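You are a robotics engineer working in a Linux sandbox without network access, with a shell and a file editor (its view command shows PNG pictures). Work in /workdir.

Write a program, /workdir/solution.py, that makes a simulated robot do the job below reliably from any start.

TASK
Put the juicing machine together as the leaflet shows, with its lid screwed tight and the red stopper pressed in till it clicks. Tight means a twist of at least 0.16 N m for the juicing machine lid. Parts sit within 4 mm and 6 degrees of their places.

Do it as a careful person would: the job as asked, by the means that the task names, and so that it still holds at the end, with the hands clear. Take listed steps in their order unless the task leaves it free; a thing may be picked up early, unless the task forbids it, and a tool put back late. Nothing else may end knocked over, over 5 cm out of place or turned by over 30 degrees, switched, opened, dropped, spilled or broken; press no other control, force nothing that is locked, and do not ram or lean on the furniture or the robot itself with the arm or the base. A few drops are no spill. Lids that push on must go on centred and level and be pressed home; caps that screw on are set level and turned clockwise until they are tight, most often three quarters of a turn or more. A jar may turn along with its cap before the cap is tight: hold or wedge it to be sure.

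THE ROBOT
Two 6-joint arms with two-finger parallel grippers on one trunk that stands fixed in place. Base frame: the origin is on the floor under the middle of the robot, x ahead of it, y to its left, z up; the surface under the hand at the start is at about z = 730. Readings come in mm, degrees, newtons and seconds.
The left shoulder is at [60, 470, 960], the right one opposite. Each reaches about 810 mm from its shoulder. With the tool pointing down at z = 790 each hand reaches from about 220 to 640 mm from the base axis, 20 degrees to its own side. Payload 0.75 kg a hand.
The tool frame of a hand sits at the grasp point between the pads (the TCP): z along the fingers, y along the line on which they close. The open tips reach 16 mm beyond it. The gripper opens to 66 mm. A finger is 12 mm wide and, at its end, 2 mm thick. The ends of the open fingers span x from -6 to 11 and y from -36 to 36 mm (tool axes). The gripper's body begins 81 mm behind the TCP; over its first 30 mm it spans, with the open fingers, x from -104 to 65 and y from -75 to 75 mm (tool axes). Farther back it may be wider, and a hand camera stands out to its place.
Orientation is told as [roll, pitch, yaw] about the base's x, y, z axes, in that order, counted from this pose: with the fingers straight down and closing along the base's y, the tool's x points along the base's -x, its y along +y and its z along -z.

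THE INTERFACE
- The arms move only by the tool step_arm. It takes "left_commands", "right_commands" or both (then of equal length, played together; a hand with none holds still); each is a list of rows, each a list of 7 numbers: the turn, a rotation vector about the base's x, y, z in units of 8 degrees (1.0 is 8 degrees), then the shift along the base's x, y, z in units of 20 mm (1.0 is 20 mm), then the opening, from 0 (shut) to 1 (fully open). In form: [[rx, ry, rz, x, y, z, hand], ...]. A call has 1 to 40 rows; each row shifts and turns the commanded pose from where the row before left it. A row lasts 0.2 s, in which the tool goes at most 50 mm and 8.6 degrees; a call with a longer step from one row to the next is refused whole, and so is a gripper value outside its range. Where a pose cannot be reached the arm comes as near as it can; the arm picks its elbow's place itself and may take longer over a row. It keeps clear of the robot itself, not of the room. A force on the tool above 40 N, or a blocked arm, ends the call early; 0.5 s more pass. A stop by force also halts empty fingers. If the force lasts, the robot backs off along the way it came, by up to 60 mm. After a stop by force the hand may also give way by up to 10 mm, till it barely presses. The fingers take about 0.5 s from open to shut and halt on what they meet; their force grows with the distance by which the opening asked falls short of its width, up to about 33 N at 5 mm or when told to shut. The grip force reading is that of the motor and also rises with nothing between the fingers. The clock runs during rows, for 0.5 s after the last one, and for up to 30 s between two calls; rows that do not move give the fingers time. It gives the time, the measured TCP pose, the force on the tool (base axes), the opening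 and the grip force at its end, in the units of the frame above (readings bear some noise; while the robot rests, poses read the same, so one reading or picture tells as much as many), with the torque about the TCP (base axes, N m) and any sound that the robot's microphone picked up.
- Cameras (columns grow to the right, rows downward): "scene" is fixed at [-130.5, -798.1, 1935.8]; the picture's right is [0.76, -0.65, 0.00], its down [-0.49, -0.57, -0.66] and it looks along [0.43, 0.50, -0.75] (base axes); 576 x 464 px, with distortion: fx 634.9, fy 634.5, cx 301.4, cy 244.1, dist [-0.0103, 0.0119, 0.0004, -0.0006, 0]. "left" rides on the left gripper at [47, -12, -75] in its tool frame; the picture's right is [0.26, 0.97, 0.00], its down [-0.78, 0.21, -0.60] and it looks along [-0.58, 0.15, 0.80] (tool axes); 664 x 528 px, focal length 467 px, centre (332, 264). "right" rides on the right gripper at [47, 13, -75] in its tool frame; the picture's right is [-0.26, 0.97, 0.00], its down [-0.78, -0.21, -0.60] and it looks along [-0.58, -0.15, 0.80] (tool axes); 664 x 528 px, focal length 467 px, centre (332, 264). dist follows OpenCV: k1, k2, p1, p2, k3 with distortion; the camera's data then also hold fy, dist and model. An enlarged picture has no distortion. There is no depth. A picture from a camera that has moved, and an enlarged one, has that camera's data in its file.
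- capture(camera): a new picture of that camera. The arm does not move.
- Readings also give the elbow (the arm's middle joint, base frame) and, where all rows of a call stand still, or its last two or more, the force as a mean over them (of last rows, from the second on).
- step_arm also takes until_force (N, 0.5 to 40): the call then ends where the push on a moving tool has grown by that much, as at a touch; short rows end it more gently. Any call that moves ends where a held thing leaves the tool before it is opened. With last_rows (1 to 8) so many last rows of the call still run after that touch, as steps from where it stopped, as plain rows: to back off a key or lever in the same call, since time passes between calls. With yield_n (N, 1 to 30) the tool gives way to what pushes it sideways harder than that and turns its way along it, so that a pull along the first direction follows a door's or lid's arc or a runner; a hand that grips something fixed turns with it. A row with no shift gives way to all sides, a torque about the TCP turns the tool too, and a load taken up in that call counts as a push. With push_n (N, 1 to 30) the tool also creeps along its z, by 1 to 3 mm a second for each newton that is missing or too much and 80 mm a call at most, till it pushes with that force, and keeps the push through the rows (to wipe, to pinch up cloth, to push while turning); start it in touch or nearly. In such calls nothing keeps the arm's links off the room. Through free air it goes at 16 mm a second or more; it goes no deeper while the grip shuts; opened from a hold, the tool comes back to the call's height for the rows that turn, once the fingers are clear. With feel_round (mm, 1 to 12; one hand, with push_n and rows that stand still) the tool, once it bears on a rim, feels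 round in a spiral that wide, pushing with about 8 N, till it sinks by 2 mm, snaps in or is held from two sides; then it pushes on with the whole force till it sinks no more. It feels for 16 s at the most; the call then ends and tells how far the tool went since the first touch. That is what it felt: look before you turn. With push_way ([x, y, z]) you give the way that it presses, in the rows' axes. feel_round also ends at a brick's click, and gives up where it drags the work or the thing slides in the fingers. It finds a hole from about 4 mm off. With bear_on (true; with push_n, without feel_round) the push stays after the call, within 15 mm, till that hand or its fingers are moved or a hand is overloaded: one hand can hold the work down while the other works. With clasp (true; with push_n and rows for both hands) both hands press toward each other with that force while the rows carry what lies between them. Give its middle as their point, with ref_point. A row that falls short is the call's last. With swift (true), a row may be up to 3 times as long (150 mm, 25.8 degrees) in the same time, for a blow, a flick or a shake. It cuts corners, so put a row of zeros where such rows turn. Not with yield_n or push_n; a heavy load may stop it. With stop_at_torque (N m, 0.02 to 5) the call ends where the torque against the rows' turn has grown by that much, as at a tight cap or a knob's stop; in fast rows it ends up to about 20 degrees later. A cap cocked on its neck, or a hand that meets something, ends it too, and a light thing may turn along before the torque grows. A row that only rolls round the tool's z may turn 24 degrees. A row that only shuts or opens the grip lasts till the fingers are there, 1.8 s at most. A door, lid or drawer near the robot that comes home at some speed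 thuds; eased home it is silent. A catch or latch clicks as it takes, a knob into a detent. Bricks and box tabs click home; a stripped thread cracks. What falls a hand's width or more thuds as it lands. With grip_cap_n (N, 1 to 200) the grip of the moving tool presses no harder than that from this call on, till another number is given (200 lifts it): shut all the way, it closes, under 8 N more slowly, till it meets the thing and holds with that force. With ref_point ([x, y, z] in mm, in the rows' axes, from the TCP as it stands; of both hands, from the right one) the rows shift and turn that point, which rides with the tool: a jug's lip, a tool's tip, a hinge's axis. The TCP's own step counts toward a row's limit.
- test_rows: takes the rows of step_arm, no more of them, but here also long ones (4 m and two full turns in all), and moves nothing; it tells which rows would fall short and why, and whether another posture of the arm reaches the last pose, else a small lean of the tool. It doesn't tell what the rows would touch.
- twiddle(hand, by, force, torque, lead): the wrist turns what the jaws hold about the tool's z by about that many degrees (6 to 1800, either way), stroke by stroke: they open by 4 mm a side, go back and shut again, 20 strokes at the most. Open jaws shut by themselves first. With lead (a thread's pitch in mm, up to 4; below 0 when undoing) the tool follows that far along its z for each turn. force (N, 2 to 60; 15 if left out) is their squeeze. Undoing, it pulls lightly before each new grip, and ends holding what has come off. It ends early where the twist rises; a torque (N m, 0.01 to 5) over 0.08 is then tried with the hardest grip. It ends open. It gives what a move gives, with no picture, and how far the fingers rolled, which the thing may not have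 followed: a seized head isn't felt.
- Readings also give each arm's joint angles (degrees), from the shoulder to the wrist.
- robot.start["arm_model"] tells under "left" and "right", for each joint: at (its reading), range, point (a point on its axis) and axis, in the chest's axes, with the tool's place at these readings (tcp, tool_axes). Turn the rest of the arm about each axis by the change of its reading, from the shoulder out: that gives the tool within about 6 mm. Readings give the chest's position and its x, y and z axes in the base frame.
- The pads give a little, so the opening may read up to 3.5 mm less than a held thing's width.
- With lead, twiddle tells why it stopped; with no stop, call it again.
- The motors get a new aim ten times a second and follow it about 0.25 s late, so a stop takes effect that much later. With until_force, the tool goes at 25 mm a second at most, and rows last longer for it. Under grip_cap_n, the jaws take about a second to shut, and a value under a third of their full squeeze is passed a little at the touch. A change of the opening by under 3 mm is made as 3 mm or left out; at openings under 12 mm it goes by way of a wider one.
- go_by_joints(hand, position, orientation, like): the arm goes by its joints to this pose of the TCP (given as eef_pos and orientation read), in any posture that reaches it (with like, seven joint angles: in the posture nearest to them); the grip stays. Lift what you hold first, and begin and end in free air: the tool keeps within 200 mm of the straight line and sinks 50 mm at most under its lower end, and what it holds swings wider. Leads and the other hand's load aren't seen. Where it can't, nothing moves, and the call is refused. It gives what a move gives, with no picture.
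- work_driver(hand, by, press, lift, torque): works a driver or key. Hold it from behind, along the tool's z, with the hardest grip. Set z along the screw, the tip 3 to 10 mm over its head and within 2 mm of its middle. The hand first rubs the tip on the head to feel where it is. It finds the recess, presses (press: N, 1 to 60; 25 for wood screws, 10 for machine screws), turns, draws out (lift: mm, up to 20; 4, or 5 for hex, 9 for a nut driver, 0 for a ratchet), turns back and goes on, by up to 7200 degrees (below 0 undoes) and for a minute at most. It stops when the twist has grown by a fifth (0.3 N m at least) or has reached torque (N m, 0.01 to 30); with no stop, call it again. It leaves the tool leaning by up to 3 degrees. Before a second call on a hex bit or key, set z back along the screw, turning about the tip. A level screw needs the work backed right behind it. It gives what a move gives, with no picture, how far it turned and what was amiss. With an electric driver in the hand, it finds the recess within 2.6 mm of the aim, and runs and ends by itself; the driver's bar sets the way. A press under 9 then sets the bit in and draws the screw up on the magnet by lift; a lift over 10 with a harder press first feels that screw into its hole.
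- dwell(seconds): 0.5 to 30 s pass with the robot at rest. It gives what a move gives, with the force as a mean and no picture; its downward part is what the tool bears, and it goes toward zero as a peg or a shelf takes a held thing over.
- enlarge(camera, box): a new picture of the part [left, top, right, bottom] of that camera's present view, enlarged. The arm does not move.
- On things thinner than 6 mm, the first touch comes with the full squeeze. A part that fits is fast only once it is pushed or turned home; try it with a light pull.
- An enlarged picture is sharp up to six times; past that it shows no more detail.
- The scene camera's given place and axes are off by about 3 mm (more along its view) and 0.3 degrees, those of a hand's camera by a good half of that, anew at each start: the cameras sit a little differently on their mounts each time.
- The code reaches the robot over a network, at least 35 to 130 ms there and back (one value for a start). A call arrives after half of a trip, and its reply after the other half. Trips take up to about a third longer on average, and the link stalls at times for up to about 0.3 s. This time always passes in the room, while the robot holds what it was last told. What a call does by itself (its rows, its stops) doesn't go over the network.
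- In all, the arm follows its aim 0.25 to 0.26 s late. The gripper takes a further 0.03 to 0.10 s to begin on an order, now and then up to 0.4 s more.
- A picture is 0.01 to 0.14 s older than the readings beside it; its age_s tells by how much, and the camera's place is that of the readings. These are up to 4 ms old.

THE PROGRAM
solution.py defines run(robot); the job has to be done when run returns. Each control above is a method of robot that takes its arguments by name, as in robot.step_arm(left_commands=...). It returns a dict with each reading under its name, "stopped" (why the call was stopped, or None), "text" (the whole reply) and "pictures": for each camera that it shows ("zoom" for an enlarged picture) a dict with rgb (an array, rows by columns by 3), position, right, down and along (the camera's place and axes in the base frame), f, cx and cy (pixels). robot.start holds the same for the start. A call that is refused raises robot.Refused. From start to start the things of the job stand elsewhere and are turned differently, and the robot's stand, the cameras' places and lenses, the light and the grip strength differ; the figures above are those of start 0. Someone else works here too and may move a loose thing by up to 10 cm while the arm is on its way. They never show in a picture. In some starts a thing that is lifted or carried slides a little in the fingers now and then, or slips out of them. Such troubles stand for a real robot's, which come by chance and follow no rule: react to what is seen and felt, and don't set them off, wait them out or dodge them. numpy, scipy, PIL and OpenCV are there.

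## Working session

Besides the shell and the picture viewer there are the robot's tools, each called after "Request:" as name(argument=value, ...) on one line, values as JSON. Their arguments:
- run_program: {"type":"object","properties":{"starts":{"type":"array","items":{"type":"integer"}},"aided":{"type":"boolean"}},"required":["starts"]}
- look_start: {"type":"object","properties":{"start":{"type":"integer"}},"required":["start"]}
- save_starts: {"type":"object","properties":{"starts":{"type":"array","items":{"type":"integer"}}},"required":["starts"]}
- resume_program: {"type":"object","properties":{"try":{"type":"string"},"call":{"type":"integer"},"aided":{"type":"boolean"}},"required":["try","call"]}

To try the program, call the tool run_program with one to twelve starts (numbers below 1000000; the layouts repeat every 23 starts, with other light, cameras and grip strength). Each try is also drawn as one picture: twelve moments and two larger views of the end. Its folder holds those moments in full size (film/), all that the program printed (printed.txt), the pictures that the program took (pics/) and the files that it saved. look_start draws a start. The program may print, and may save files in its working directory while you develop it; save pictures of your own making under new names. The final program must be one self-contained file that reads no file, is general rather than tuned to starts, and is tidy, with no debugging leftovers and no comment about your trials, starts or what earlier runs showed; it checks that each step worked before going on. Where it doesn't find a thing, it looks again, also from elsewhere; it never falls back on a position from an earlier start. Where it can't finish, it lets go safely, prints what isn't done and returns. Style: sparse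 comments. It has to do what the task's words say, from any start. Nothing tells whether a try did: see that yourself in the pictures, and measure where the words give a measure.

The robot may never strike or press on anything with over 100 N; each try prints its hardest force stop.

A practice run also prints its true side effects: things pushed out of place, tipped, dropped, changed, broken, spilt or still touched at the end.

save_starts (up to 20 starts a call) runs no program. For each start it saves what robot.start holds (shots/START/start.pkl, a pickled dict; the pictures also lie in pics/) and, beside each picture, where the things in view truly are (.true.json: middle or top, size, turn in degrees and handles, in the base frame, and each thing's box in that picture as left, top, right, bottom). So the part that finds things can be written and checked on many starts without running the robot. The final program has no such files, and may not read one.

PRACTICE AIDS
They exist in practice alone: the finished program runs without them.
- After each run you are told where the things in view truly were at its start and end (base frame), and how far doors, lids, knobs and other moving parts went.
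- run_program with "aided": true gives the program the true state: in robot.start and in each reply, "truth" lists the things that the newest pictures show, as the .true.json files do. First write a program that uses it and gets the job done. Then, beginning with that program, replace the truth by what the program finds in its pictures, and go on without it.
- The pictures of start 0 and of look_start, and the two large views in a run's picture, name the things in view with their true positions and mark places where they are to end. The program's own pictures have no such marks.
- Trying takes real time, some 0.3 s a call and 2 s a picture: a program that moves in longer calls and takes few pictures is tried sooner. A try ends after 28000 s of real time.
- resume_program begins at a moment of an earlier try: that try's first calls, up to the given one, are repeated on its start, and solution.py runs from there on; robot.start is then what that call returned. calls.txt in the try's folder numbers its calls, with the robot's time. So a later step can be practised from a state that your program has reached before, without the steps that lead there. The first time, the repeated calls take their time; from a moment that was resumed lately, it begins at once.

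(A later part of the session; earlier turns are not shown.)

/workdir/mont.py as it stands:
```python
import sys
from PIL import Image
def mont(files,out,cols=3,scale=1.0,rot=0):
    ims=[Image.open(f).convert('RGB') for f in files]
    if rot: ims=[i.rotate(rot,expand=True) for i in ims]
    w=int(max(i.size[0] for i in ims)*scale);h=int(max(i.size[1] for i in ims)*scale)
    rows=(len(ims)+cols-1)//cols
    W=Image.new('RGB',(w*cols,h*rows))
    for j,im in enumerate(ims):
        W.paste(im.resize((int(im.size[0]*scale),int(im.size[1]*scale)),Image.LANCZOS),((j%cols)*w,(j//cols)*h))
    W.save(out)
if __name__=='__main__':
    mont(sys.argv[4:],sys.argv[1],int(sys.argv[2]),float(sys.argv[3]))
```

Request:
run_program(starts=[0,1,2,3,4,5,6,7,8,9,10,11], aided=true)

```text
start 0: the program ran to its end; ended at 41 s after 38 calls; force stops 0; side effects: none; picture: runs/011_start0/film.png
truly, at the start (base frame, mm): juicing machine base middle [484.0, -5.0, 823.0], turned -84.0 degrees; pulp cup middle [399.0, -449.0, 782.0], turned 63.0 degrees; juice beaker middle [476.0, -228.0, 782.0], turned -90.0 degrees; froth sieve middle [392.0, -329.0, 750.0], turned -90.0 degrees; juicing bowl middle [564.0, 390.0, 777.0], turned -87.0 degrees; shaft seal middle [484.0, -332.0, 744.0], turned -49.0 degrees; wiper cage middle [601.0, -253.0, 766.0], turned -90.0 degrees; strainer basket middle [602.0, -403.0, 772.0], turned -90.0 degrees; juicing auger middle [477.0, 229.0, 775.0], turned -87.0 degrees; feed hopper middle [602.0, 236.0, 757.0], turned -87.0 degrees; food pusher middle [359.0, 240.0, 780.0], turned 98.0 degrees; juicing machine lid middle [398.0, 388.0, 775.0], turned -87.0 degrees; spout stopper middle [255.0, -331.0, 741.0], turned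 -58.0 degrees; juicing machine fittings tray middle [502.0, -328.0, 734.0], turned -90.0 degrees
truly, at the end (base frame, mm): juicing machine base middle [484.0, -5.0, 823.0], turned -84.0 degrees; pulp cup middle [399.0, -449.0, 782.0], turned 63.0 degrees; juice beaker middle [476.0, -228.0, 782.0], turned -90.0 degrees; froth sieve middle [392.0, -329.0, 750.0], turned -90.0 degrees; juicing bowl middle [564.0, 390.0, 777.0], turned -87.0 degrees; shaft seal middle [484.0, -332.0, 744.0], turned -49.0 degrees; wiper cage middle [601.0, -253.0, 766.0], turned -90.0 degrees; strainer basket middle [602.0, -403.0, 772.0], turned -90.0 degrees; juicing auger middle [477.0, 229.0, 775.0], turned -87.0 degrees; feed hopper middle [602.0, 236.0, 757.0], turned -87.0 degrees; food pusher middle [359.0, 240.0, 780.0], turned 98.0 degrees; juicing machine lid middle [398.0, 388.0, 775.0], turned -87.0 degrees; spout stopper middle [255.0, -331.0, 741.0], turned -58.0 degrees; juicing machine parts tray middle [494.0, 320.0, 734.0], turned -87.0 degrees; juicing machine fittings tray middle [502.0, -328.0, 734.0], turned -90.0 degrees
left A [ 420.1  288.6 1060.3] [ 1.  -0.3  0.4  0.2  0.   0.1  0.1 -0.1  0.1] [24.5, 16.1, 0.0, 69.1, 4.7, 105.0, 24.7] [-24.49  27.34  57.79  -4.65 104.98 -24.79]
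left P [ 259.8  184.3 1030.9] [ 0.   0.1 -0.4  0.   0.1 -0.1 -0.1  0.1  0. ] [57.0, -12.5, 0.0, 111.0, -3.8, 64.6, 13.0] [-57.    -1.28  99.8    3.82  64.56 -13.11]
right A [ 417.4 -284.1 1061.4] [ 0.4  0.1  0.4  0.1  0.   0.1  0.4 -0.1  0. ] [25.1, 16.0, 0.0, 69.0, 5.0, 105.3, 25.7] [ 25.02  27.27  57.75   5.03 105.26  25.72]
right P [ 258.6 -184.2 1031.3] [-0.2 -0.3 -0.1 -0.1  0.  -0.1 -0.1 -0.1  0. ] [57.1, -12.6, 0.0, 111.0, -3.6, 64.7, 13.7] [57.1  -1.48 99.87 -3.61 64.65 13.68]

start 1: the program ran to its end; ended at 42 s after 38 calls; force stops 0; side effects: none; picture: runs/011_start1/film.png
truly, at the start (base frame, mm): juicing machine base middle [575.0, 52.0, 823.0], turned -84.0 degrees; pulp cup middle [532.0, -383.0, 782.0], turned -91.0 degrees; juice beaker middle [534.0, -183.0, 782.0], turned -91.0 degrees; froth sieve middle [448.0, -282.0, 750.0], turned -91.0 degrees; juicing bowl middle [614.0, 450.0, 777.0], turned -87.0 degrees; shaft seal middle [267.0, -129.0, 740.0], turned 99.0 degrees; wiper cage middle [659.0, -209.0, 766.0], turned -91.0 degrees; strainer basket middle [652.0, -373.0, 772.0], turned -3.0 degrees; juicing auger middle [526.0, 290.0, 775.0], turned -87.0 degrees; feed hopper middle [651.0, 296.0, 757.0], turned -87.0 degrees; food pusher middle [422.0, 304.0, 780.0], turned -87.0 degrees; juicing machine lid middle [448.0, 449.0, 775.0], turned -87.0 degrees; spout stopper middle [371.0, -379.0, 744.0], turned 179.0 degrees; juicing machine fittings tray middle [558.0, -283.0, 734.0], turned -91.0 degrees; juicing machine parts tray middle [543.0, 381.0, 734.0], turned -87.0 degrees
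truly, at the end (base frame, mm): juicing machine base middle [575.0, 52.0, 823.0], turned -84.0 degrees; pulp cup middle [532.0, -383.0, 782.0], turned -91.0 degrees; juice beaker middle [534.0, -183.0, 782.0], turned -91.0 degrees; froth sieve middle [448.0, -282.0, 750.0], turned -91.0 degrees; juicing bowl middle [614.0, 450.0, 777.0], turned -87.0 degrees; shaft seal middle [267.0, -129.0, 740.0], turned 99.0 degrees; wiper cage middle [659.0, -209.0, 766.0], turned -91.0 degrees; strainer basket middle [652.0, -373.0, 772.0], turned -3.0 degrees; juicing auger middle [526.0, 290.0, 775.0], turned -87.0 degrees; feed hopper middle [651.0, 296.0, 757.0], turned -87.0 degrees; food pusher middle [422.0, 304.0, 780.0], turned -87.0 degrees; juicing machine lid middle [448.0, 449.0, 775.0], turned -87.0 degrees; spout stopper middle [371.0, -379.0, 744.0], turned 179.0 degrees; juicing machine fittings tray middle [558.0, -283.0, 734.0], turned -91.0 degrees
left A [ 419.   288.1 1060.6] [ 0.5 -0.3  0.3  0.2  0.2  0.   0.2 -0.1  0.1] [24.6, 16.1, 0.0, 69.1, 4.8, 105.3, 25.1] [-24.52  27.26  57.94  -4.84 105.16 -25.17]
left P [ 259.2  183.8 1031.4] [-0.1  0.1  0.  -0.1  0.1 -0.1 -0.1  0.1  0. ] [57.0, -12.5, 0.0, 110.8, -3.7, 64.9, 13.5] [-57.05  -1.27  99.6    3.61  64.81 -13.44]
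right A [ 415.6 -285.6 1060.4] [ 1.3  0.1 -0.3  0.1  0.1  0.1  0.1  0.   0.1] [25.0, 15.8, 0.0, 69.7, 4.8, 105.0, 25.2] [ 25.05  26.97  58.49   4.76 104.93  25.25]
right P [ 259.7 -186.3 1033.3] [-0.2 -0.1 -0.2 -0.1 -0.1 -0.1 -0.1  0.   0. ] [56.8, -13.2, 0.0, 111.4, -3.7, 64.4, 13.6] [ 56.82  -2.   100.11  -3.7   64.44  13.63]

start 2: the program ran to its end; ended at 41 s after 38 calls; force stops 0; side effects: none; picture: runs/011_start2/film.png
truly, at the start (base frame, mm): juicing machine base middle [553.0, 98.0, 823.0], turned -92.0 degrees; pulp cup middle [538.0, -353.0, 782.0], turned -82.0 degrees; juice beaker middle [511.0, -155.0, 782.0], turned -82.0 degrees; froth sieve middle [440.0, -265.0, 750.0], turned -82.0 degrees; juicing bowl middle [607.0, 502.0, 777.0], turned -92.0 degrees; shaft seal middle [297.0, -203.0, 740.0], turned -174.0 degrees; wiper cage middle [638.0, -163.0, 766.0], turned -82.0 degrees; strainer basket middle [689.0, -335.0, 772.0], turned -69.0 degrees; juicing auger middle [505.0, 350.0, 775.0], turned -92.0 degrees; feed hopper middle [630.0, 346.0, 757.0], turned -92.0 degrees; food pusher middle [403.0, 374.0, 780.0], turned -92.0 degrees; juicing machine lid middle [441.0, 516.0, 775.0], turned -92.0 degrees; spout stopper middle [293.0, -292.0, 741.0], turned 140.0 degrees; juicing machine fittings tray middle [549.0, -250.0, 734.0], turned -82.0 degrees
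truly, at the end (base frame, mm): juicing machine base middle [553.0, 98.0, 823.0], turned -92.0 degrees; pulp cup middle [538.0, -353.0, 782.0], turned -82.0 degrees; juice beaker middle [511.0, -155.0, 782.0], turned -82.0 degrees; froth sieve middle [440.0, -265.0, 750.0], turned -82.0 degrees; juicing bowl middle [607.0, 502.0, 777.0], turned -92.0 degrees; shaft seal middle [297.0, -203.0, 740.0], turned -174.0 degrees; wiper cage middle [638.0, -163.0, 766.0], turned -82.0 degrees; strainer basket middle [689.0, -335.0, 772.0], turned -69.0 degrees; juicing auger middle [505.0, 350.0, 775.0], turned -92.0 degrees; feed hopper middle [630.0, 346.0, 757.0], turned -92.0 degrees; food pusher middle [403.0, 374.0, 780.0], turned -92.0 degrees; juicing machine lid middle [441.0, 516.0, 775.0], turned -92.0 degrees; spout stopper middle [293.0, -292.0, 741.0], turned 140.0 degrees; juicing machine fittings tray middle [549.0, -250.0, 734.0], turned -82.0 degrees
left A [ 418.8  288.  1062.9] [ 0.2  0.   0.1  0.2 -0.1  0.   0.2  0.1  0.1] [24.6, 15.9, 0.0, 69.1, 4.8, 105.3, 24.8] [-24.57  27.05  57.82  -4.79 105.3  -24.83]
left P [ 260.4  182.  1030.6] [ 0.   0.1 -0.1  0.   0.1 -0.1 -0.1  0.1  0. ] [57.3, -11.9, 0.0, 110.5, -4.2, 64.8, 13.6] [-57.27  -0.7   99.2    4.1   64.86 -13.58]
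right A [ 419.7 -287.6 1060.2] [0.5 0.2 0.1 0.  0.2 0.3 0.1 0.  0. ] [24.6, 16.2, 0.0, 69.0, 4.7, 105.2, 24.8] [ 24.66  27.45  57.73   4.7  105.24  24.87]
right P [ 260.7 -184.6 1031.5] [ 0.   0.   0.   0.   0.   0.  -0.1 -0.1 -0.1] [56.8, -12.3, 0.0, 110.7, -3.8, 64.9, 13.5] [56.88 -1.16 99.47 -3.83 64.88 13.56]

start 3: the program ran to its end; ended at 42 s after 38 calls; force stops 0; side effects: none; picture: runs/011_start3/film.png
truly, at the start (base frame, mm): juicing machine base middle [529.0, -62.0, 823.0], turned -88.0 degrees; pulp cup middle [470.0, -465.0, 782.0], turned -90.0 degrees; juice beaker middle [470.0, -265.0, 782.0], turned -90.0 degrees; froth sieve middle [385.0, -365.0, 750.0], turned -90.0 degrees; juicing bowl middle [562.0, 375.0, 777.0], turned -86.0 degrees; shaft seal middle [252.0, -454.0, 740.0], turned -86.0 degrees; wiper cage middle [595.0, -290.0, 766.0], turned -90.0 degrees; strainer basket middle [618.0, -467.0, 772.0], turned 33.0 degrees; juicing auger middle [477.0, 213.0, 775.0], turned -86.0 degrees; feed hopper middle [602.0, 222.0, 757.0], turned -86.0 degrees; food pusher middle [373.0, 225.0, 780.0], turned -86.0 degrees; juicing machine lid middle [396.0, 370.0, 775.0], turned -86.0 degrees; spout stopper middle [269.0, -251.0, 741.0], turned -76.0 degrees; juicing machine fittings tray middle [495.0, -365.0, 734.0], turned -90.0 degrees; juicing machine parts tray middle [493.0, 304.0, 734.0], turned -86.0 degrees
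truly, at the end (base frame, mm): juicing machine base middle [529.0, -62.0, 823.0], turned -88.0 degrees; pulp cup middle [470.0, -465.0, 782.0], turned -90.0 degrees; juice beaker middle [470.0, -265.0, 782.0], turned -90.0 degrees; froth sieve middle [385.0, -365.0, 750.0], turned -90.0 degrees; juicing bowl middle [562.0, 375.0, 777.0], turned -86.0 degrees; shaft seal middle [252.0, -454.0, 740.0], turned -86.0 degrees; wiper cage middle [595.0, -290.0, 766.0], turned -90.0 degrees; strainer basket middle [618.0, -467.0, 772.0], turned 33.0 degrees; juicing auger middle [477.0, 213.0, 775.0], turned -86.0 degrees; feed hopper middle [602.0, 222.0, 757.0], turned -86.0 degrees; food pusher middle [373.0, 225.0, 780.0], turned -86.0 degrees; juicing machine lid middle [396.0, 370.0, 775.0], turned -86.0 degrees; spout stopper middle [269.0, -251.0, 741.0], turned -76.0 degrees; juicing machine parts tray middle [493.0, 304.0, 734.0], turned -86.0 degrees; juicing machine fittings tray middle [495.0, -365.0, 734.0], turned -90.0 degrees
left A [ 419.1  287.9 1060.9] [ 0.4 -0.1  0.2  0.   0.   0.2  0.1 -0.1  0.1] [24.5, 16.0, 0.0, 69.2, 4.9, 105.2, 25.0] [-24.57  27.23  57.91  -4.83 105.23 -25.12]
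left P [ 259.1  185.  1031.4] [ 0.   0.  -0.1 -0.1  0.1  0.   0.   0.1 -0.1] [57.0, -12.8, 0.0, 111.2, -3.8, 64.5, 13.5] [-57.04  -1.59  99.99   3.82  64.48 -13.62]
right A [ 416.7 -287.  1060.5] [1.9 0.5 0.5 0.2 0.  0.1 0.1 0.  0. ] [24.7, 15.9, 0.0, 69.4, 5.1, 105.0, 24.6] [ 24.64  27.11  58.14   5.1  104.99  24.66]
right P [ 261.  -185.3 1031. ] [-0.1 -0.2 -0.1  0.  -0.1 -0.1 -0.1 -0.1 -0.1] [56.6, -12.5, 0.0, 111.1, -3.6, 64.6, 12.8] [56.67 -1.35 99.82 -3.67 64.59 12.92]

start 4: the program ran to its end; ended at 44 s after 38 calls; force stops 0; side effects: none; picture: runs/011_start4/film.png
truly, at the start (base frame, mm): juicing machine base middle [500.0, 47.0, 823.0], turned -85.0 degrees; pulp cup middle [523.0, -427.0, 782.0], turned -90.0 degrees; juice beaker middle [522.0, -227.0, 782.0], turned -90.0 degrees; froth sieve middle [437.0, -327.0, 750.0], turned -90.0 degrees; juicing bowl middle [613.0, 438.0, 777.0], turned -89.0 degrees; shaft seal middle [260.0, -98.0, 740.0], turned -55.0 degrees; wiper cage middle [647.0, -251.0, 766.0], turned -90.0 degrees; strainer basket middle [647.0, -401.0, 772.0], turned -90.0 degrees; juicing auger middle [520.0, 280.0, 775.0], turned -89.0 degrees; feed hopper middle [645.0, 283.0, 757.0], turned -89.0 degrees; food pusher middle [391.0, 307.0, 780.0], turned -123.0 degrees; juicing machine lid middle [446.0, 441.0, 775.0], turned -89.0 degrees; spout stopper middle [512.0, -313.0, 746.0], turned -86.0 degrees; juicing machine fittings tray middle [547.0, -327.0, 734.0], turned -90.0 degrees
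truly, at the end (base frame, mm): juicing machine base middle [500.0, 47.0, 823.0], turned -85.0 degrees; pulp cup middle [523.0, -427.0, 782.0], turned -90.0 degrees; juice beaker middle [522.0, -227.0, 782.0], turned -90.0 degrees; froth sieve middle [437.0, -327.0, 750.0], turned -90.0 degrees; juicing bowl middle [613.0, 438.0, 777.0], turned -89.0 degrees; shaft seal middle [260.0, -98.0, 740.0], turned -55.0 degrees; wiper cage middle [647.0, -251.0, 766.0], turned -90.0 degrees; strainer basket middle [647.0, -401.0, 772.0], turned -90.0 degrees; juicing auger middle [520.0, 280.0, 775.0], turned -89.0 degrees; feed hopper middle [645.0, 283.0, 757.0], turned -89.0 degrees; food pusher middle [391.0, 307.0, 780.0], turned -123.0 degrees; juicing machine lid middle [446.0, 441.0, 775.0], turned -89.0 degrees; spout stopper middle [512.0, -313.0, 746.0], turned -86.0 degrees; juicing machine fittings tray middle [547.0, -327.0, 734.0], turned -90.0 degrees
left A [ 421.3  286.8 1062.3] [ 1.2 -0.3 -0.1  0.1  0.   0.1  0.1  0.   0. ] [24.5, 16.5, 0.0, 68.2, 4.8, 105.5, 25.2] [-24.58  27.84  56.81  -4.77 105.53 -25.24]
left P [ 260.9  184.  1030.9] [ 0.   0.1 -0.2 -0.1  0.  -0.1 -0.1  0.1  0. ] [56.8, -12.2, 0.0, 110.7, -3.7, 64.8, 13.4] [-56.83  -1.    99.46   3.69  64.81 -13.47]
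right A [ 421.3 -287.1 1061.2] [ 0.4  0.2  0.   0.1  0.1  0.1  0.2 -0.3 -0.1] [24.6, 16.4, 0.0, 68.7, 4.7, 105.1, 24.9] [ 24.58  27.57  57.4    4.67 105.14  24.91]
right P [ 260.  -184.6 1031.2] [-0.2  0.  -0.1 -0.1  0.   0.   0.  -0.1  0. ] [57.0, -12.5, 0.0, 110.9, -3.9, 64.8, 13.6] [57.   -1.25 99.62 -3.84 64.82 13.59]

start 5: the program ran to its end; ended at 43 s after 38 calls; force stops 0; side effects: none; picture: runs/011_start5/film.png
truly, at the start (base frame, mm): juicing machine base middle [503.0, 58.0, 823.0], turned -90.0 degrees; pulp cup middle [520.0, -365.0, 782.0], turned -90.0 degrees; juice beaker middle [520.0, -165.0, 782.0], turned -90.0 degrees; froth sieve middle [401.0, -317.0, 750.0], turned -71.0 degrees; juicing bowl middle [618.0, 463.0, 777.0], turned -96.0 degrees; shaft seal middle [544.0, -287.0, 744.0], turned -76.0 degrees; wiper cage middle [645.0, -190.0, 766.0], turned -90.0 degrees; strainer basket middle [645.0, -340.0, 772.0], turned -90.0 degrees; juicing auger middle [506.0, 318.0, 775.0], turned -96.0 degrees; feed hopper middle [631.0, 305.0, 757.0], turned -96.0 degrees; food pusher middle [406.0, 349.0, 780.0], turned -96.0 degrees; juicing machine lid middle [454.0, 488.0, 775.0], turned -96.0 degrees; spout stopper middle [302.0, -183.0, 741.0], turned 169.0 degrees; juicing machine fittings tray middle [545.0, -265.0, 734.0], turned -90.0 degrees; juicing machine parts tray middle [538.0, 405.0, 734.0], turned -96.0 degrees
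truly, at the end (base frame, mm): juicing machine base middle [503.0, 58.0, 823.0], turned -90.0 degrees; pulp cup middle [520.0, -365.0, 782.0], turned -90.0 degrees; juice beaker middle [520.0, -165.0, 782.0], turned -90.0 degrees; froth sieve middle [401.0, -317.0, 750.0], turned -71.0 degrees; juicing bowl middle [618.0, 463.0, 777.0], turned -96.0 degrees; shaft seal middle [544.0, -287.0, 744.0], turned -76.0 degrees; wiper cage middle [645.0, -190.0, 766.0], turned -90.0 degrees; strainer basket middle [645.0, -340.0, 772.0], turned -90.0 degrees; juicing auger middle [506.0, 318.0, 775.0], turned -96.0 degrees; feed hopper middle [631.0, 305.0, 757.0], turned -96.0 degrees; food pusher middle [406.0, 349.0, 780.0], turned -96.0 degrees; juicing machine lid middle [454.0, 488.0, 775.0], turned -96.0 degrees; spout stopper middle [302.0, -183.0, 741.0], turned 169.0 degrees; juicing machine fittings tray middle [545.0, -265.0, 734.0], turned -90.0 degrees
left A [ 419.7  286.7 1061.9] [ 0.5 -0.2  0.2  0.1  0.   0.2  0.1  0.   0.1] [24.8, 16.1, 0.0, 68.8, 4.5, 105.2, 24.9] [-24.82  27.3   57.55  -4.54 105.2  -24.91]
left P [ 261.   182.7 1031.2] [-0.1  0.1  0.  -0.1  0.1 -0.1 -0.1  0.1  0. ] [57.1, -12.4, 0.0, 110.9, -4.0, 64.3, 13.7] [-57.09  -1.17  99.64   4.    64.24 -13.75]
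right A [ 419.5 -285.9 1061. ] [0.2 0.1 0.2 0.2 0.  0.1 0.1 0.  0.1] [24.9, 16.3, 0.0, 68.7, 4.7, 105.4, 25.2] [ 24.89  27.49  57.51   4.64 105.34  25.29]
right P [ 262.5 -184.4 1032.1] [ 0.   0.1 -0.1 -0.1 -0.1 -0.1 -0.1 -0.1 -0.1] [56.6, -12.3, 0.0, 110.6, -3.7, 64.7, 13.1] [56.58 -1.09 99.37 -3.68 64.67 13.21]

start 6: the program ran to its end; ended at 43 s after 38 calls; force stops 0; side effects: none; picture: runs/011_start6/film.png
truly, at the start (base frame, mm): juicing machine base middle [521.0, -64.0, 823.0], turned -88.0 degrees; pulp cup middle [481.0, -474.0, 782.0], turned -90.0 degrees; juice beaker middle [480.0, -274.0, 782.0], turned -90.0 degrees; froth sieve middle [276.0, -512.0, 745.0], turned 80.0 degrees; juicing bowl middle [567.0, 355.0, 777.0], turned -93.0 degrees; shaft seal middle [228.0, -327.0, 740.0], turned -78.0 degrees; wiper cage middle [605.0, -298.0, 766.0], turned -90.0 degrees; strainer basket middle [633.0, -469.0, 772.0], turned 145.0 degrees; juicing auger middle [463.0, 205.0, 775.0], turned -93.0 degrees; feed hopper middle [588.0, 198.0, 757.0], turned -93.0 degrees; food pusher middle [361.0, 230.0, 780.0], turned -93.0 degrees; juicing machine lid middle [402.0, 371.0, 775.0], turned -93.0 degrees; spout stopper middle [376.0, -449.0, 746.0], turned -78.0 degrees; juicing machine fittings tray middle [505.0, -374.0, 734.0], turned -90.0 degrees; juicing machine parts tray middle [490.0, 293.0, 734.0], turned -93.0 degrees
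truly, at the end (base frame, mm): juicing machine base middle [521.0, -64.0, 823.0], turned -88.0 degrees; pulp cup middle [481.0, -474.0, 782.0], turned -90.0 degrees; juice beaker middle [480.0, -274.0, 782.0], turned -90.0 degrees; froth sieve middle [276.0, -512.0, 745.0], turned 80.0 degrees; juicing bowl middle [567.0, 355.0, 777.0], turned -93.0 degrees; shaft seal middle [228.0, -327.0, 740.0], turned -78.0 degrees; wiper cage middle [605.0, -298.0, 766.0], turned -90.0 degrees; strainer basket middle [633.0, -469.0, 772.0], turned 145.0 degrees; juicing auger middle [463.0, 205.0, 775.0], turned -93.0 degrees; feed hopper middle [588.0, 198.0, 757.0], turned -93.0 degrees; food pusher middle [361.0, 230.0, 780.0], turned -93.0 degrees; juicing machine lid middle [402.0, 371.0, 775.0], turned -93.0 degrees; spout stopper middle [376.0, -449.0, 746.0], turned -78.0 degrees; juicing machine parts tray middle [490.0, 293.0, 734.0], turned -93.0 degrees; juicing machine fittings tray middle [505.0, -374.0, 734.0], turned -90.0 degrees
left A [ 420.4  286.8 1058.7] [ 0.9 -0.2  0.6  0.1  0.   0.   0.1 -0.1  0. ] [24.6, 16.4, 0.0, 69.0, 5.0, 105.0, 24.9] [-24.54  27.62  57.73  -4.99 104.94 -25.01]
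left P [ 260.8  184.1 1030.3] [ 0.  -0.2  0.3 -0.1  0.1 -0.1 -0.1  0.1  0. ] [56.8, -12.2, 0.0, 110.7, -3.7, 64.8, 12.8] [-56.85  -0.99  99.47   3.69  64.79 -12.82]
right A [ 420.9 -285.2 1056. ] [ 0.4  0.1  0.3  0.1  0.   0.1  0.1 -0.1  0.1] [24.6, 17.1, 0.0, 68.6, 5.3, 105.5, 25.3] [ 24.55  28.32  57.35   5.32 105.46  25.28]
right P [ 261.2 -184.1 1031.8] [-0.1 -0.1 -0.3 -0.1 -0.1 -0.1 -0.1 -0.1 -0.1] [56.7, -12.5, 0.0, 110.9, -3.6, 64.5, 13.2] [56.75 -1.28 99.68 -3.62 64.45 13.25]

start 7: the program ran to its end; ended at 40 s after 38 calls; force stops 0; side effects: none; picture: runs/011_start7/film.png
truly, at the start (base frame, mm): juicing machine base middle [507.0, 45.0, 823.0], turned -88.0 degrees; pulp cup middle [518.0, -380.0, 782.0], turned -94.0 degrees; juice beaker middle [531.0, -181.0, 782.0], turned -94.0 degrees; froth sieve middle [300.0, -164.0, 745.0], turned -30.0 degrees; juicing bowl middle [614.0, 420.0, 777.0], turned -94.0 degrees; shaft seal middle [448.0, -180.0, 744.0], turned 92.0 degrees; wiper cage middle [654.0, -214.0, 766.0], turned -94.0 degrees; strainer basket middle [645.0, -363.0, 772.0], turned -94.0 degrees; juicing auger middle [507.0, 272.0, 775.0], turned -94.0 degrees; feed hopper middle [632.0, 263.0, 757.0], turned -94.0 degrees; food pusher middle [414.0, 312.0, 780.0], turned -11.0 degrees; juicing machine lid middle [449.0, 439.0, 775.0], turned -94.0 degrees; spout stopper middle [423.0, -415.0, 746.0], turned 22.0 degrees; juicing machine fittings tray middle [550.0, -282.0, 734.0], turned -94.0 degrees; juicing machine parts tray middle [535.0, 360.0, 734.0], turned -94.0 degrees
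truly, at the end (base frame, mm): juicing machine base middle [507.0, 45.0, 823.0], turned -88.0 degrees; pulp cup middle [518.0, -380.0, 782.0], turned -94.0 degrees; juice beaker middle [531.0, -181.0, 782.0], turned -94.0 degrees; froth sieve middle [300.0, -164.0, 745.0], turned -30.0 degrees; juicing bowl middle [614.0, 420.0, 777.0], turned -94.0 degrees; shaft seal middle [448.0, -180.0, 744.0], turned 92.0 degrees; wiper cage middle [654.0, -214.0, 766.0], turned -94.0 degrees; strainer basket middle [645.0, -363.0, 772.0], turned -94.0 degrees; juicing auger middle [507.0, 272.0, 775.0], turned -94.0 degrees; feed hopper middle [632.0, 263.0, 757.0], turned -94.0 degrees; food pusher middle [414.0, 312.0, 780.0], turned -11.0 degrees; juicing machine lid middle [449.0, 439.0, 775.0], turned -94.0 degrees; spout stopper middle [423.0, -415.0, 746.0], turned 22.0 degrees; juicing machine fittings tray middle [550.0, -282.0, 734.0], turned -94.0 degrees; juicing machine parts tray middle [535.0, 360.0, 734.0], turned -94.0 degrees
left A [ 418.8  288.6 1061.9] [ 0.3 -0.1  0.1  0.1 -0.1  0.1  0.2  0.2  0.3] [24.5, 15.9, 0.0, 69.2, 4.7, 105.3, 24.8] [-24.51  27.07  57.93  -4.74 105.29 -24.85]
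left P [ 260.5  184.3 1031.8] [ 0.   0.2 -0.1 -0.1  0.1 -0.1 -0.1  0.1 -0.1] [56.9, -12.5, 0.0, 110.9, -3.8, 64.6, 13.4] [-56.87  -1.33  99.66   3.74  64.63 -13.42]
right A [ 418.7 -287.6 1061.3] [ 0.4  0.1  0.1  0.3 -0.1  0.2  0.1  0.1  0. ] [24.6, 15.9, 0.0, 69.3, 4.8, 105.1, 25.1] [ 24.63  27.17  57.94   4.78 105.17  25.06]
right P [ 259.7 -185.3 1031.1] [-0.5  0.   0.2  0.  -0.3 -0.4 -0.1 -0.1  0. ] [57.0, -12.7, 0.0, 111.1, -3.8, 64.8, 13.2] [56.98 -1.46 99.87 -3.82 64.78 13.18]

start 8: the program ran to its end; ended at 43 s after 38 calls; force stops 0; side effects: none; picture: runs/011_start8/film.png
truly, at the start (base frame, mm): juicing machine base middle [486.0, -56.0, 823.0], turned -87.0 degrees; pulp cup middle [492.0, -472.0, 782.0], turned -87.0 degrees; juice beaker middle [480.0, -272.0, 782.0], turned -87.0 degrees; froth sieve middle [401.0, -377.0, 750.0], turned -87.0 degrees; juicing bowl middle [569.0, 331.0, 777.0], turned -90.0 degrees; shaft seal middle [379.0, -268.0, 744.0], turned -87.0 degrees; wiper cage middle [606.0, -290.0, 766.0], turned -87.0 degrees; strainer basket middle [615.0, -439.0, 772.0], turned -87.0 degrees; juicing auger middle [473.0, 175.0, 775.0], turned -90.0 degrees; feed hopper middle [598.0, 175.0, 757.0], turned -90.0 degrees; food pusher middle [349.0, 202.0, 780.0], turned -119.0 degrees; juicing machine lid middle [403.0, 338.0, 775.0], turned -90.0 degrees; spout stopper middle [267.0, -266.0, 741.0], turned 88.0 degrees; juicing machine parts tray middle [495.0, 265.0, 734.0], turned -90.0 degrees; juicing machine fittings tray middle [511.0, -371.0, 734.0], turned -87.0 degrees
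truly, at the end (base frame, mm): juicing machine base middle [486.0, -56.0, 823.0], turned -87.0 degrees; pulp cup middle [492.0, -472.0, 782.0], turned -87.0 degrees; juice beaker middle [480.0, -272.0, 782.0], turned -87.0 degrees; froth sieve middle [401.0, -377.0, 750.0], turned -87.0 degrees; juicing bowl middle [569.0, 331.0, 777.0], turned -90.0 degrees; shaft seal middle [379.0, -268.0, 744.0], turned -87.0 degrees; wiper cage middle [606.0, -290.0, 766.0], turned -87.0 degrees; strainer basket middle [615.0, -439.0, 772.0], turned -87.0 degrees; juicing auger middle [473.0, 175.0, 775.0], turned -90.0 degrees; feed hopper middle [598.0, 175.0, 757.0], turned -90.0 degrees; food pusher middle [349.0, 202.0, 780.0], turned -119.0 degrees; juicing machine lid middle [403.0, 338.0, 775.0], turned -90.0 degrees; spout stopper middle [267.0, -266.0, 741.0], turned 88.0 degrees; juicing machine parts tray middle [495.0, 265.0, 734.0], turned -90.0 degrees; juicing machine fittings tray middle [511.0, -371.0, 734.0], turned -87.0 degrees
left A [ 419.5  288.2 1061.3] [ 0.7 -0.2  0.3  0.1  0.   0.   0.1  0.   0.1] [24.6, 16.4, 0.0, 68.6, 4.7, 105.7, 25.0] [-24.55  27.57  57.37  -4.71 105.7  -24.98]
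left P [ 260.2  182.5 1030. ] [ 0.  -0.1  0.1  0.   0.1 -0.1 -0.1  0.1  0. ] [57.2, -12.3, 0.0, 111.0, -4.1, 64.2, 13.7] [-57.25  -1.07  99.74   4.08  64.16 -13.75]
right A [ 420.6 -287.4 1061.4] [ 0.3  0.1 -0.1  0.1  0.   0.1  0.1  0.   0. ] [24.4, 16.2, 0.0, 68.9, 5.1, 105.2, 25.0] [ 24.41  27.47  57.55   5.09 105.23  25.04]
right P [ 260.2 -183.8 1030.1] [ 0.   0.1 -0.2 -0.1 -0.1 -0.1  0.  -0.1 -0.1] [56.9, -12.4, 0.0, 111.1, -3.7, 64.3, 13.5] [56.94 -1.18 99.86 -3.7  64.27 13.58]

start 9: the program ran to its end; ended at 42 s after 38 calls; force stops 0; side effects: none; picture: runs/011_start9/film.png
truly, at the start (base frame, mm): juicing machine base middle [460.0, -39.0, 823.0], turned -88.0 degrees; pulp cup middle [478.0, -476.0, 782.0], turned -92.0 degrees; juice beaker middle [483.0, -276.0, 782.0], turned -92.0 degrees; froth sieve middle [396.0, -374.0, 750.0], turned -92.0 degrees; juicing bowl middle [558.0, 369.0, 777.0], turned -88.0 degrees; shaft seal middle [271.0, -305.0, 740.0], turned -28.0 degrees; wiper cage middle [608.0, -305.0, 766.0], turned -92.0 degrees; strainer basket middle [617.0, -498.0, 772.0], turned 20.0 degrees; juicing auger middle [468.0, 210.0, 775.0], turned -88.0 degrees; feed hopper middle [593.0, 215.0, 757.0], turned -88.0 degrees; food pusher middle [364.0, 226.0, 780.0], turned -88.0 degrees; juicing machine lid middle [392.0, 370.0, 775.0], turned -88.0 degrees; spout stopper middle [479.0, -347.0, 746.0], turned -13.0 degrees
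truly, at the end (base frame, mm): juicing machine base middle [460.0, -39.0, 823.0], turned -88.0 degrees; pulp cup middle [478.0, -476.0, 782.0], turned -92.0 degrees; juice beaker middle [483.0, -276.0, 782.0], turned -92.0 degrees; froth sieve middle [396.0, -374.0, 750.0], turned -92.0 degrees; juicing bowl middle [558.0, 369.0, 777.0], turned -88.0 degrees; shaft seal middle [271.0, -305.0, 740.0], turned -28.0 degrees; wiper cage middle [608.0, -305.0, 766.0], turned -92.0 degrees; strainer basket middle [617.0, -498.0, 772.0], turned 20.0 degrees; juicing auger middle [468.0, 210.0, 775.0], turned -88.0 degrees; feed hopper middle [593.0, 215.0, 757.0], turned -88.0 degrees; food pusher middle [364.0, 226.0, 780.0], turned -88.0 degrees; juicing machine lid middle [392.0, 370.0, 775.0], turned -88.0 degrees; spout stopper middle [479.0, -347.0, 746.0], turned -13.0 degrees; juicing machine parts tray middle [486.0, 301.0, 734.0], turned -88.0 degrees; juicing machine fittings tray middle [506.0, -377.0, 734.0], turned -92.0 degrees
left A [ 420.5  287.1 1061.5] [ 0.3 -0.1  0.1  0.1  0.   0.1  0.1  0.   0.1] [24.6, 16.3, 0.0, 68.7, 4.8, 105.3, 24.7] [-24.62  27.45  57.48  -4.76 105.25 -24.67]
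left P [ 259.7  184.8 1030.4] [-0.1  0.1 -0.1  0.   0.1 -0.1 -0.1  0.1  0. ] [56.9, -12.5, 0.0, 111.0, -3.6, 64.8, 13.7] [-56.86  -1.27  99.8    3.58  64.71 -13.73]
right A [ 419.5 -287.2 1060.6] [ 0.4  0.1 -0.1  0.   0.  -0.1  0.1  0.   0.1] [24.5, 16.2, 0.0, 69.1, 5.1, 105.1, 24.7] [ 24.51  27.35  57.92   5.07 105.1   24.72]
right P [ 259.8 -184.2 1030.3] [-0.1 -0.2 -0.1 -0.1 -0.1 -0.1 -0.1  0.   0. ] [57.1, -12.3, 0.0, 110.9, -3.9, 64.8, 14.0] [57.12 -1.13 99.68 -3.98 64.78 14.16]

start 10: the program ran to its end; ended at 41 s after 38 calls; force stops 0; side effects: none; picture: runs/011_start10/film.png
truly, at the start (base frame, mm): juicing machine base middle [474.0, -50.0, 823.0], turned -83.0 degrees; pulp cup middle [489.0, -471.0, 782.0], turned -92.0 degrees; juice beaker middle [494.0, -271.0, 782.0], turned -92.0 degrees; froth sieve middle [407.0, -369.0, 750.0], turned -92.0 degrees; juicing bowl middle [569.0, 330.0, 777.0], turned -90.0 degrees; shaft seal middle [286.0, -245.0, 740.0], turned 23.0 degrees; wiper cage middle [619.0, -299.0, 766.0], turned -92.0 degrees; strainer basket middle [615.0, -449.0, 772.0], turned -92.0 degrees; juicing auger middle [476.0, 195.0, 775.0], turned -166.0 degrees; feed hopper middle [598.0, 175.0, 757.0], turned -90.0 degrees; food pusher middle [351.0, 179.0, 780.0], turned -78.0 degrees; juicing machine lid middle [403.0, 338.0, 775.0], turned -90.0 degrees; spout stopper middle [276.0, -322.0, 741.0], turned 6.0 degrees; juicing machine fittings tray middle [517.0, -372.0, 734.0], turned -92.0 degrees; juicing machine parts tray middle [495.0, 265.0, 734.0], turned -90.0 degrees
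truly, at the end (base frame, mm): juicing machine base middle [474.0, -50.0, 823.0], turned -83.0 degrees; pulp cup middle [489.0, -471.0, 782.0], turned -92.0 degrees; juice beaker middle [494.0, -271.0, 782.0], turned -92.0 degrees; froth sieve middle [407.0, -369.0, 750.0], turned -92.0 degrees; juicing bowl middle [569.0, 330.0, 777.0], turned -90.0 degrees; shaft seal middle [286.0, -245.0, 740.0], turned 23.0 degrees; wiper cage middle [619.0, -299.0, 766.0], turned -92.0 degrees; strainer basket middle [615.0, -449.0, 772.0], turned -92.0 degrees; juicing auger middle [476.0, 195.0, 775.0], turned -166.0 degrees; feed hopper middle [598.0, 175.0, 757.0], turned -90.0 degrees; food pusher middle [351.0, 179.0, 780.0], turned -78.0 degrees; juicing machine lid middle [403.0, 338.0, 775.0], turned -90.0 degrees; spout stopper middle [276.0, -322.0, 741.0], turned 6.0 degrees; juicing machine parts tray middle [495.0, 265.0, 734.0], turned -90.0 degrees; juicing machine fittings tray middle [517.0, -372.0, 734.0], turned -92.0 degrees
left A [ 419.9  287.8 1061.9] [ 0.4  0.   0.2  0.2 -0.1 -0.1  0.1 -0.1  0.1] [24.7, 16.1, 0.0, 68.8, 4.4, 105.3, 24.9] [-24.74  27.29  57.63  -4.37 105.21 -24.99]
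left P [ 260.7  183.6 1031.2] [-0.1  0.2 -0.2 -0.1  0.1 -0.1  0.   0.1 -0.1] [56.9, -12.4, 0.0, 110.9, -3.7, 64.4, 13.2] [-56.88  -1.24  99.73   3.71  64.37 -13.24]
right A [ 419.2 -286.3 1060.6] [0.3 0.1 0.2 0.1 0.  0.1 0.  0.  0.1] [24.8, 16.1, 0.0, 69.1, 4.8, 105.2, 25.3] [ 24.81  27.32  57.83   4.74 105.14  25.33]
right P [ 260.1 -185.1 1030.7] [-0.1  0.   0.  -0.1 -0.1  0.   0.   0.   0. ] [56.8, -12.5, 0.0, 111.0, -3.7, 64.8, 13.4] [56.86 -1.25 99.67 -3.69 64.84 13.49]

start 11: the program ran to its end; ended at 40 s after 38 calls; force stops 0; side effects: none; picture: runs/011_start11/film.png
truly, at the start (base frame, mm): juicing machine base middle [508.0, 33.0, 823.0], turned -90.0 degrees; pulp cup middle [435.0, -379.0, 782.0], turned -100.0 degrees; juice beaker middle [520.0, -165.0, 782.0], turned -90.0 degrees; froth sieve middle [435.0, -265.0, 750.0], turned -90.0 degrees; juicing bowl middle [619.0, 430.0, 777.0], turned -90.0 degrees; shaft seal middle [420.0, -155.0, 744.0], turned -90.0 degrees; wiper cage middle [645.0, -190.0, 766.0], turned -90.0 degrees; strainer basket middle [647.0, -380.0, 772.0], turned -28.0 degrees; juicing auger middle [523.0, 275.0, 775.0], turned -90.0 degrees; feed hopper middle [648.0, 275.0, 757.0], turned -90.0 degrees; food pusher middle [257.0, 220.0, 775.0], turned -54.0 degrees; juicing machine lid middle [453.0, 438.0, 775.0], turned -90.0 degrees; spout stopper middle [260.0, -190.0, 741.0], turned -121.0 degrees; juicing machine fittings tray middle [545.0, -265.0, 734.0], turned -90.0 degrees
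truly, at the end (base frame, mm): juicing machine base middle [508.0, 33.0, 823.0], turned -90.0 degrees; pulp cup middle [435.0, -379.0, 782.0], turned -100.0 degrees; juice beaker middle [520.0, -165.0, 782.0], turned -90.0 degrees; froth sieve middle [435.0, -265.0, 750.0], turned -90.0 degrees; juicing bowl middle [619.0, 430.0, 777.0], turned -90.0 degrees; shaft seal middle [420.0, -155.0, 744.0], turned -90.0 degrees; wiper cage middle [645.0, -190.0, 766.0], turned -90.0 degrees; strainer basket middle [647.0, -380.0, 772.0], turned -28.0 degrees; juicing auger middle [523.0, 275.0, 775.0], turned -90.0 degrees; feed hopper middle [648.0, 275.0, 757.0], turned -90.0 degrees; food pusher middle [257.0, 220.0, 775.0], turned -54.0 degrees; juicing machine lid middle [453.0, 438.0, 775.0], turned -90.0 degrees; spout stopper middle [260.0, -190.0, 741.0], turned -121.0 degrees; juicing machine fittings tray middle [545.0, -265.0, 734.0], turned -90.0 degrees; juicing machine parts tray middle [545.0, 365.0, 734.0], turned -90.0 degrees
left A [ 419.5  287.4 1061.8] [ 0.5 -0.1 -0.5  0.  -0.3  0.2  0.2  0.   0. ] [24.7, 16.2, 0.0, 68.8, 4.7, 105.4, 25.0] [-24.72  27.49  57.5   -4.64 105.46 -25.03]
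left P [ 259.   184.4 1030.2] [-0.1  0.  -0.1 -0.1  0.  -0.1 -0.1  0.1  0. ] [57.2, -12.5, 0.0, 111.2, -3.9, 64.5, 13.6] [-57.19  -1.35  99.95   3.9   64.5  -13.71]
right A [ 419.2 -288.3 1059.6] [0.7 0.3 0.  0.1 0.  0.1 0.2 0.1 0.1] [24.6, 16.2, 0.0, 69.3, 4.6, 105.2, 24.9] [ 24.59  27.44  57.92   4.67 105.19  24.98]
right P [ 261.8 -184.1 1029.6] [-0.5 -0.2 -0.6 -0.1 -0.1 -0.1  0.   0.  -0.1] [56.7, -12.4, 0.0, 111.3, -3.5, 64.0, 13.1] [ 56.63  -1.2  100.07  -3.49  63.93  13.11]
```

```bash
cd /workdir; python3 mont.py /tmp/a.png 5 0.55 runs/011_start6/k0*.png
```

```text
(no output)
```

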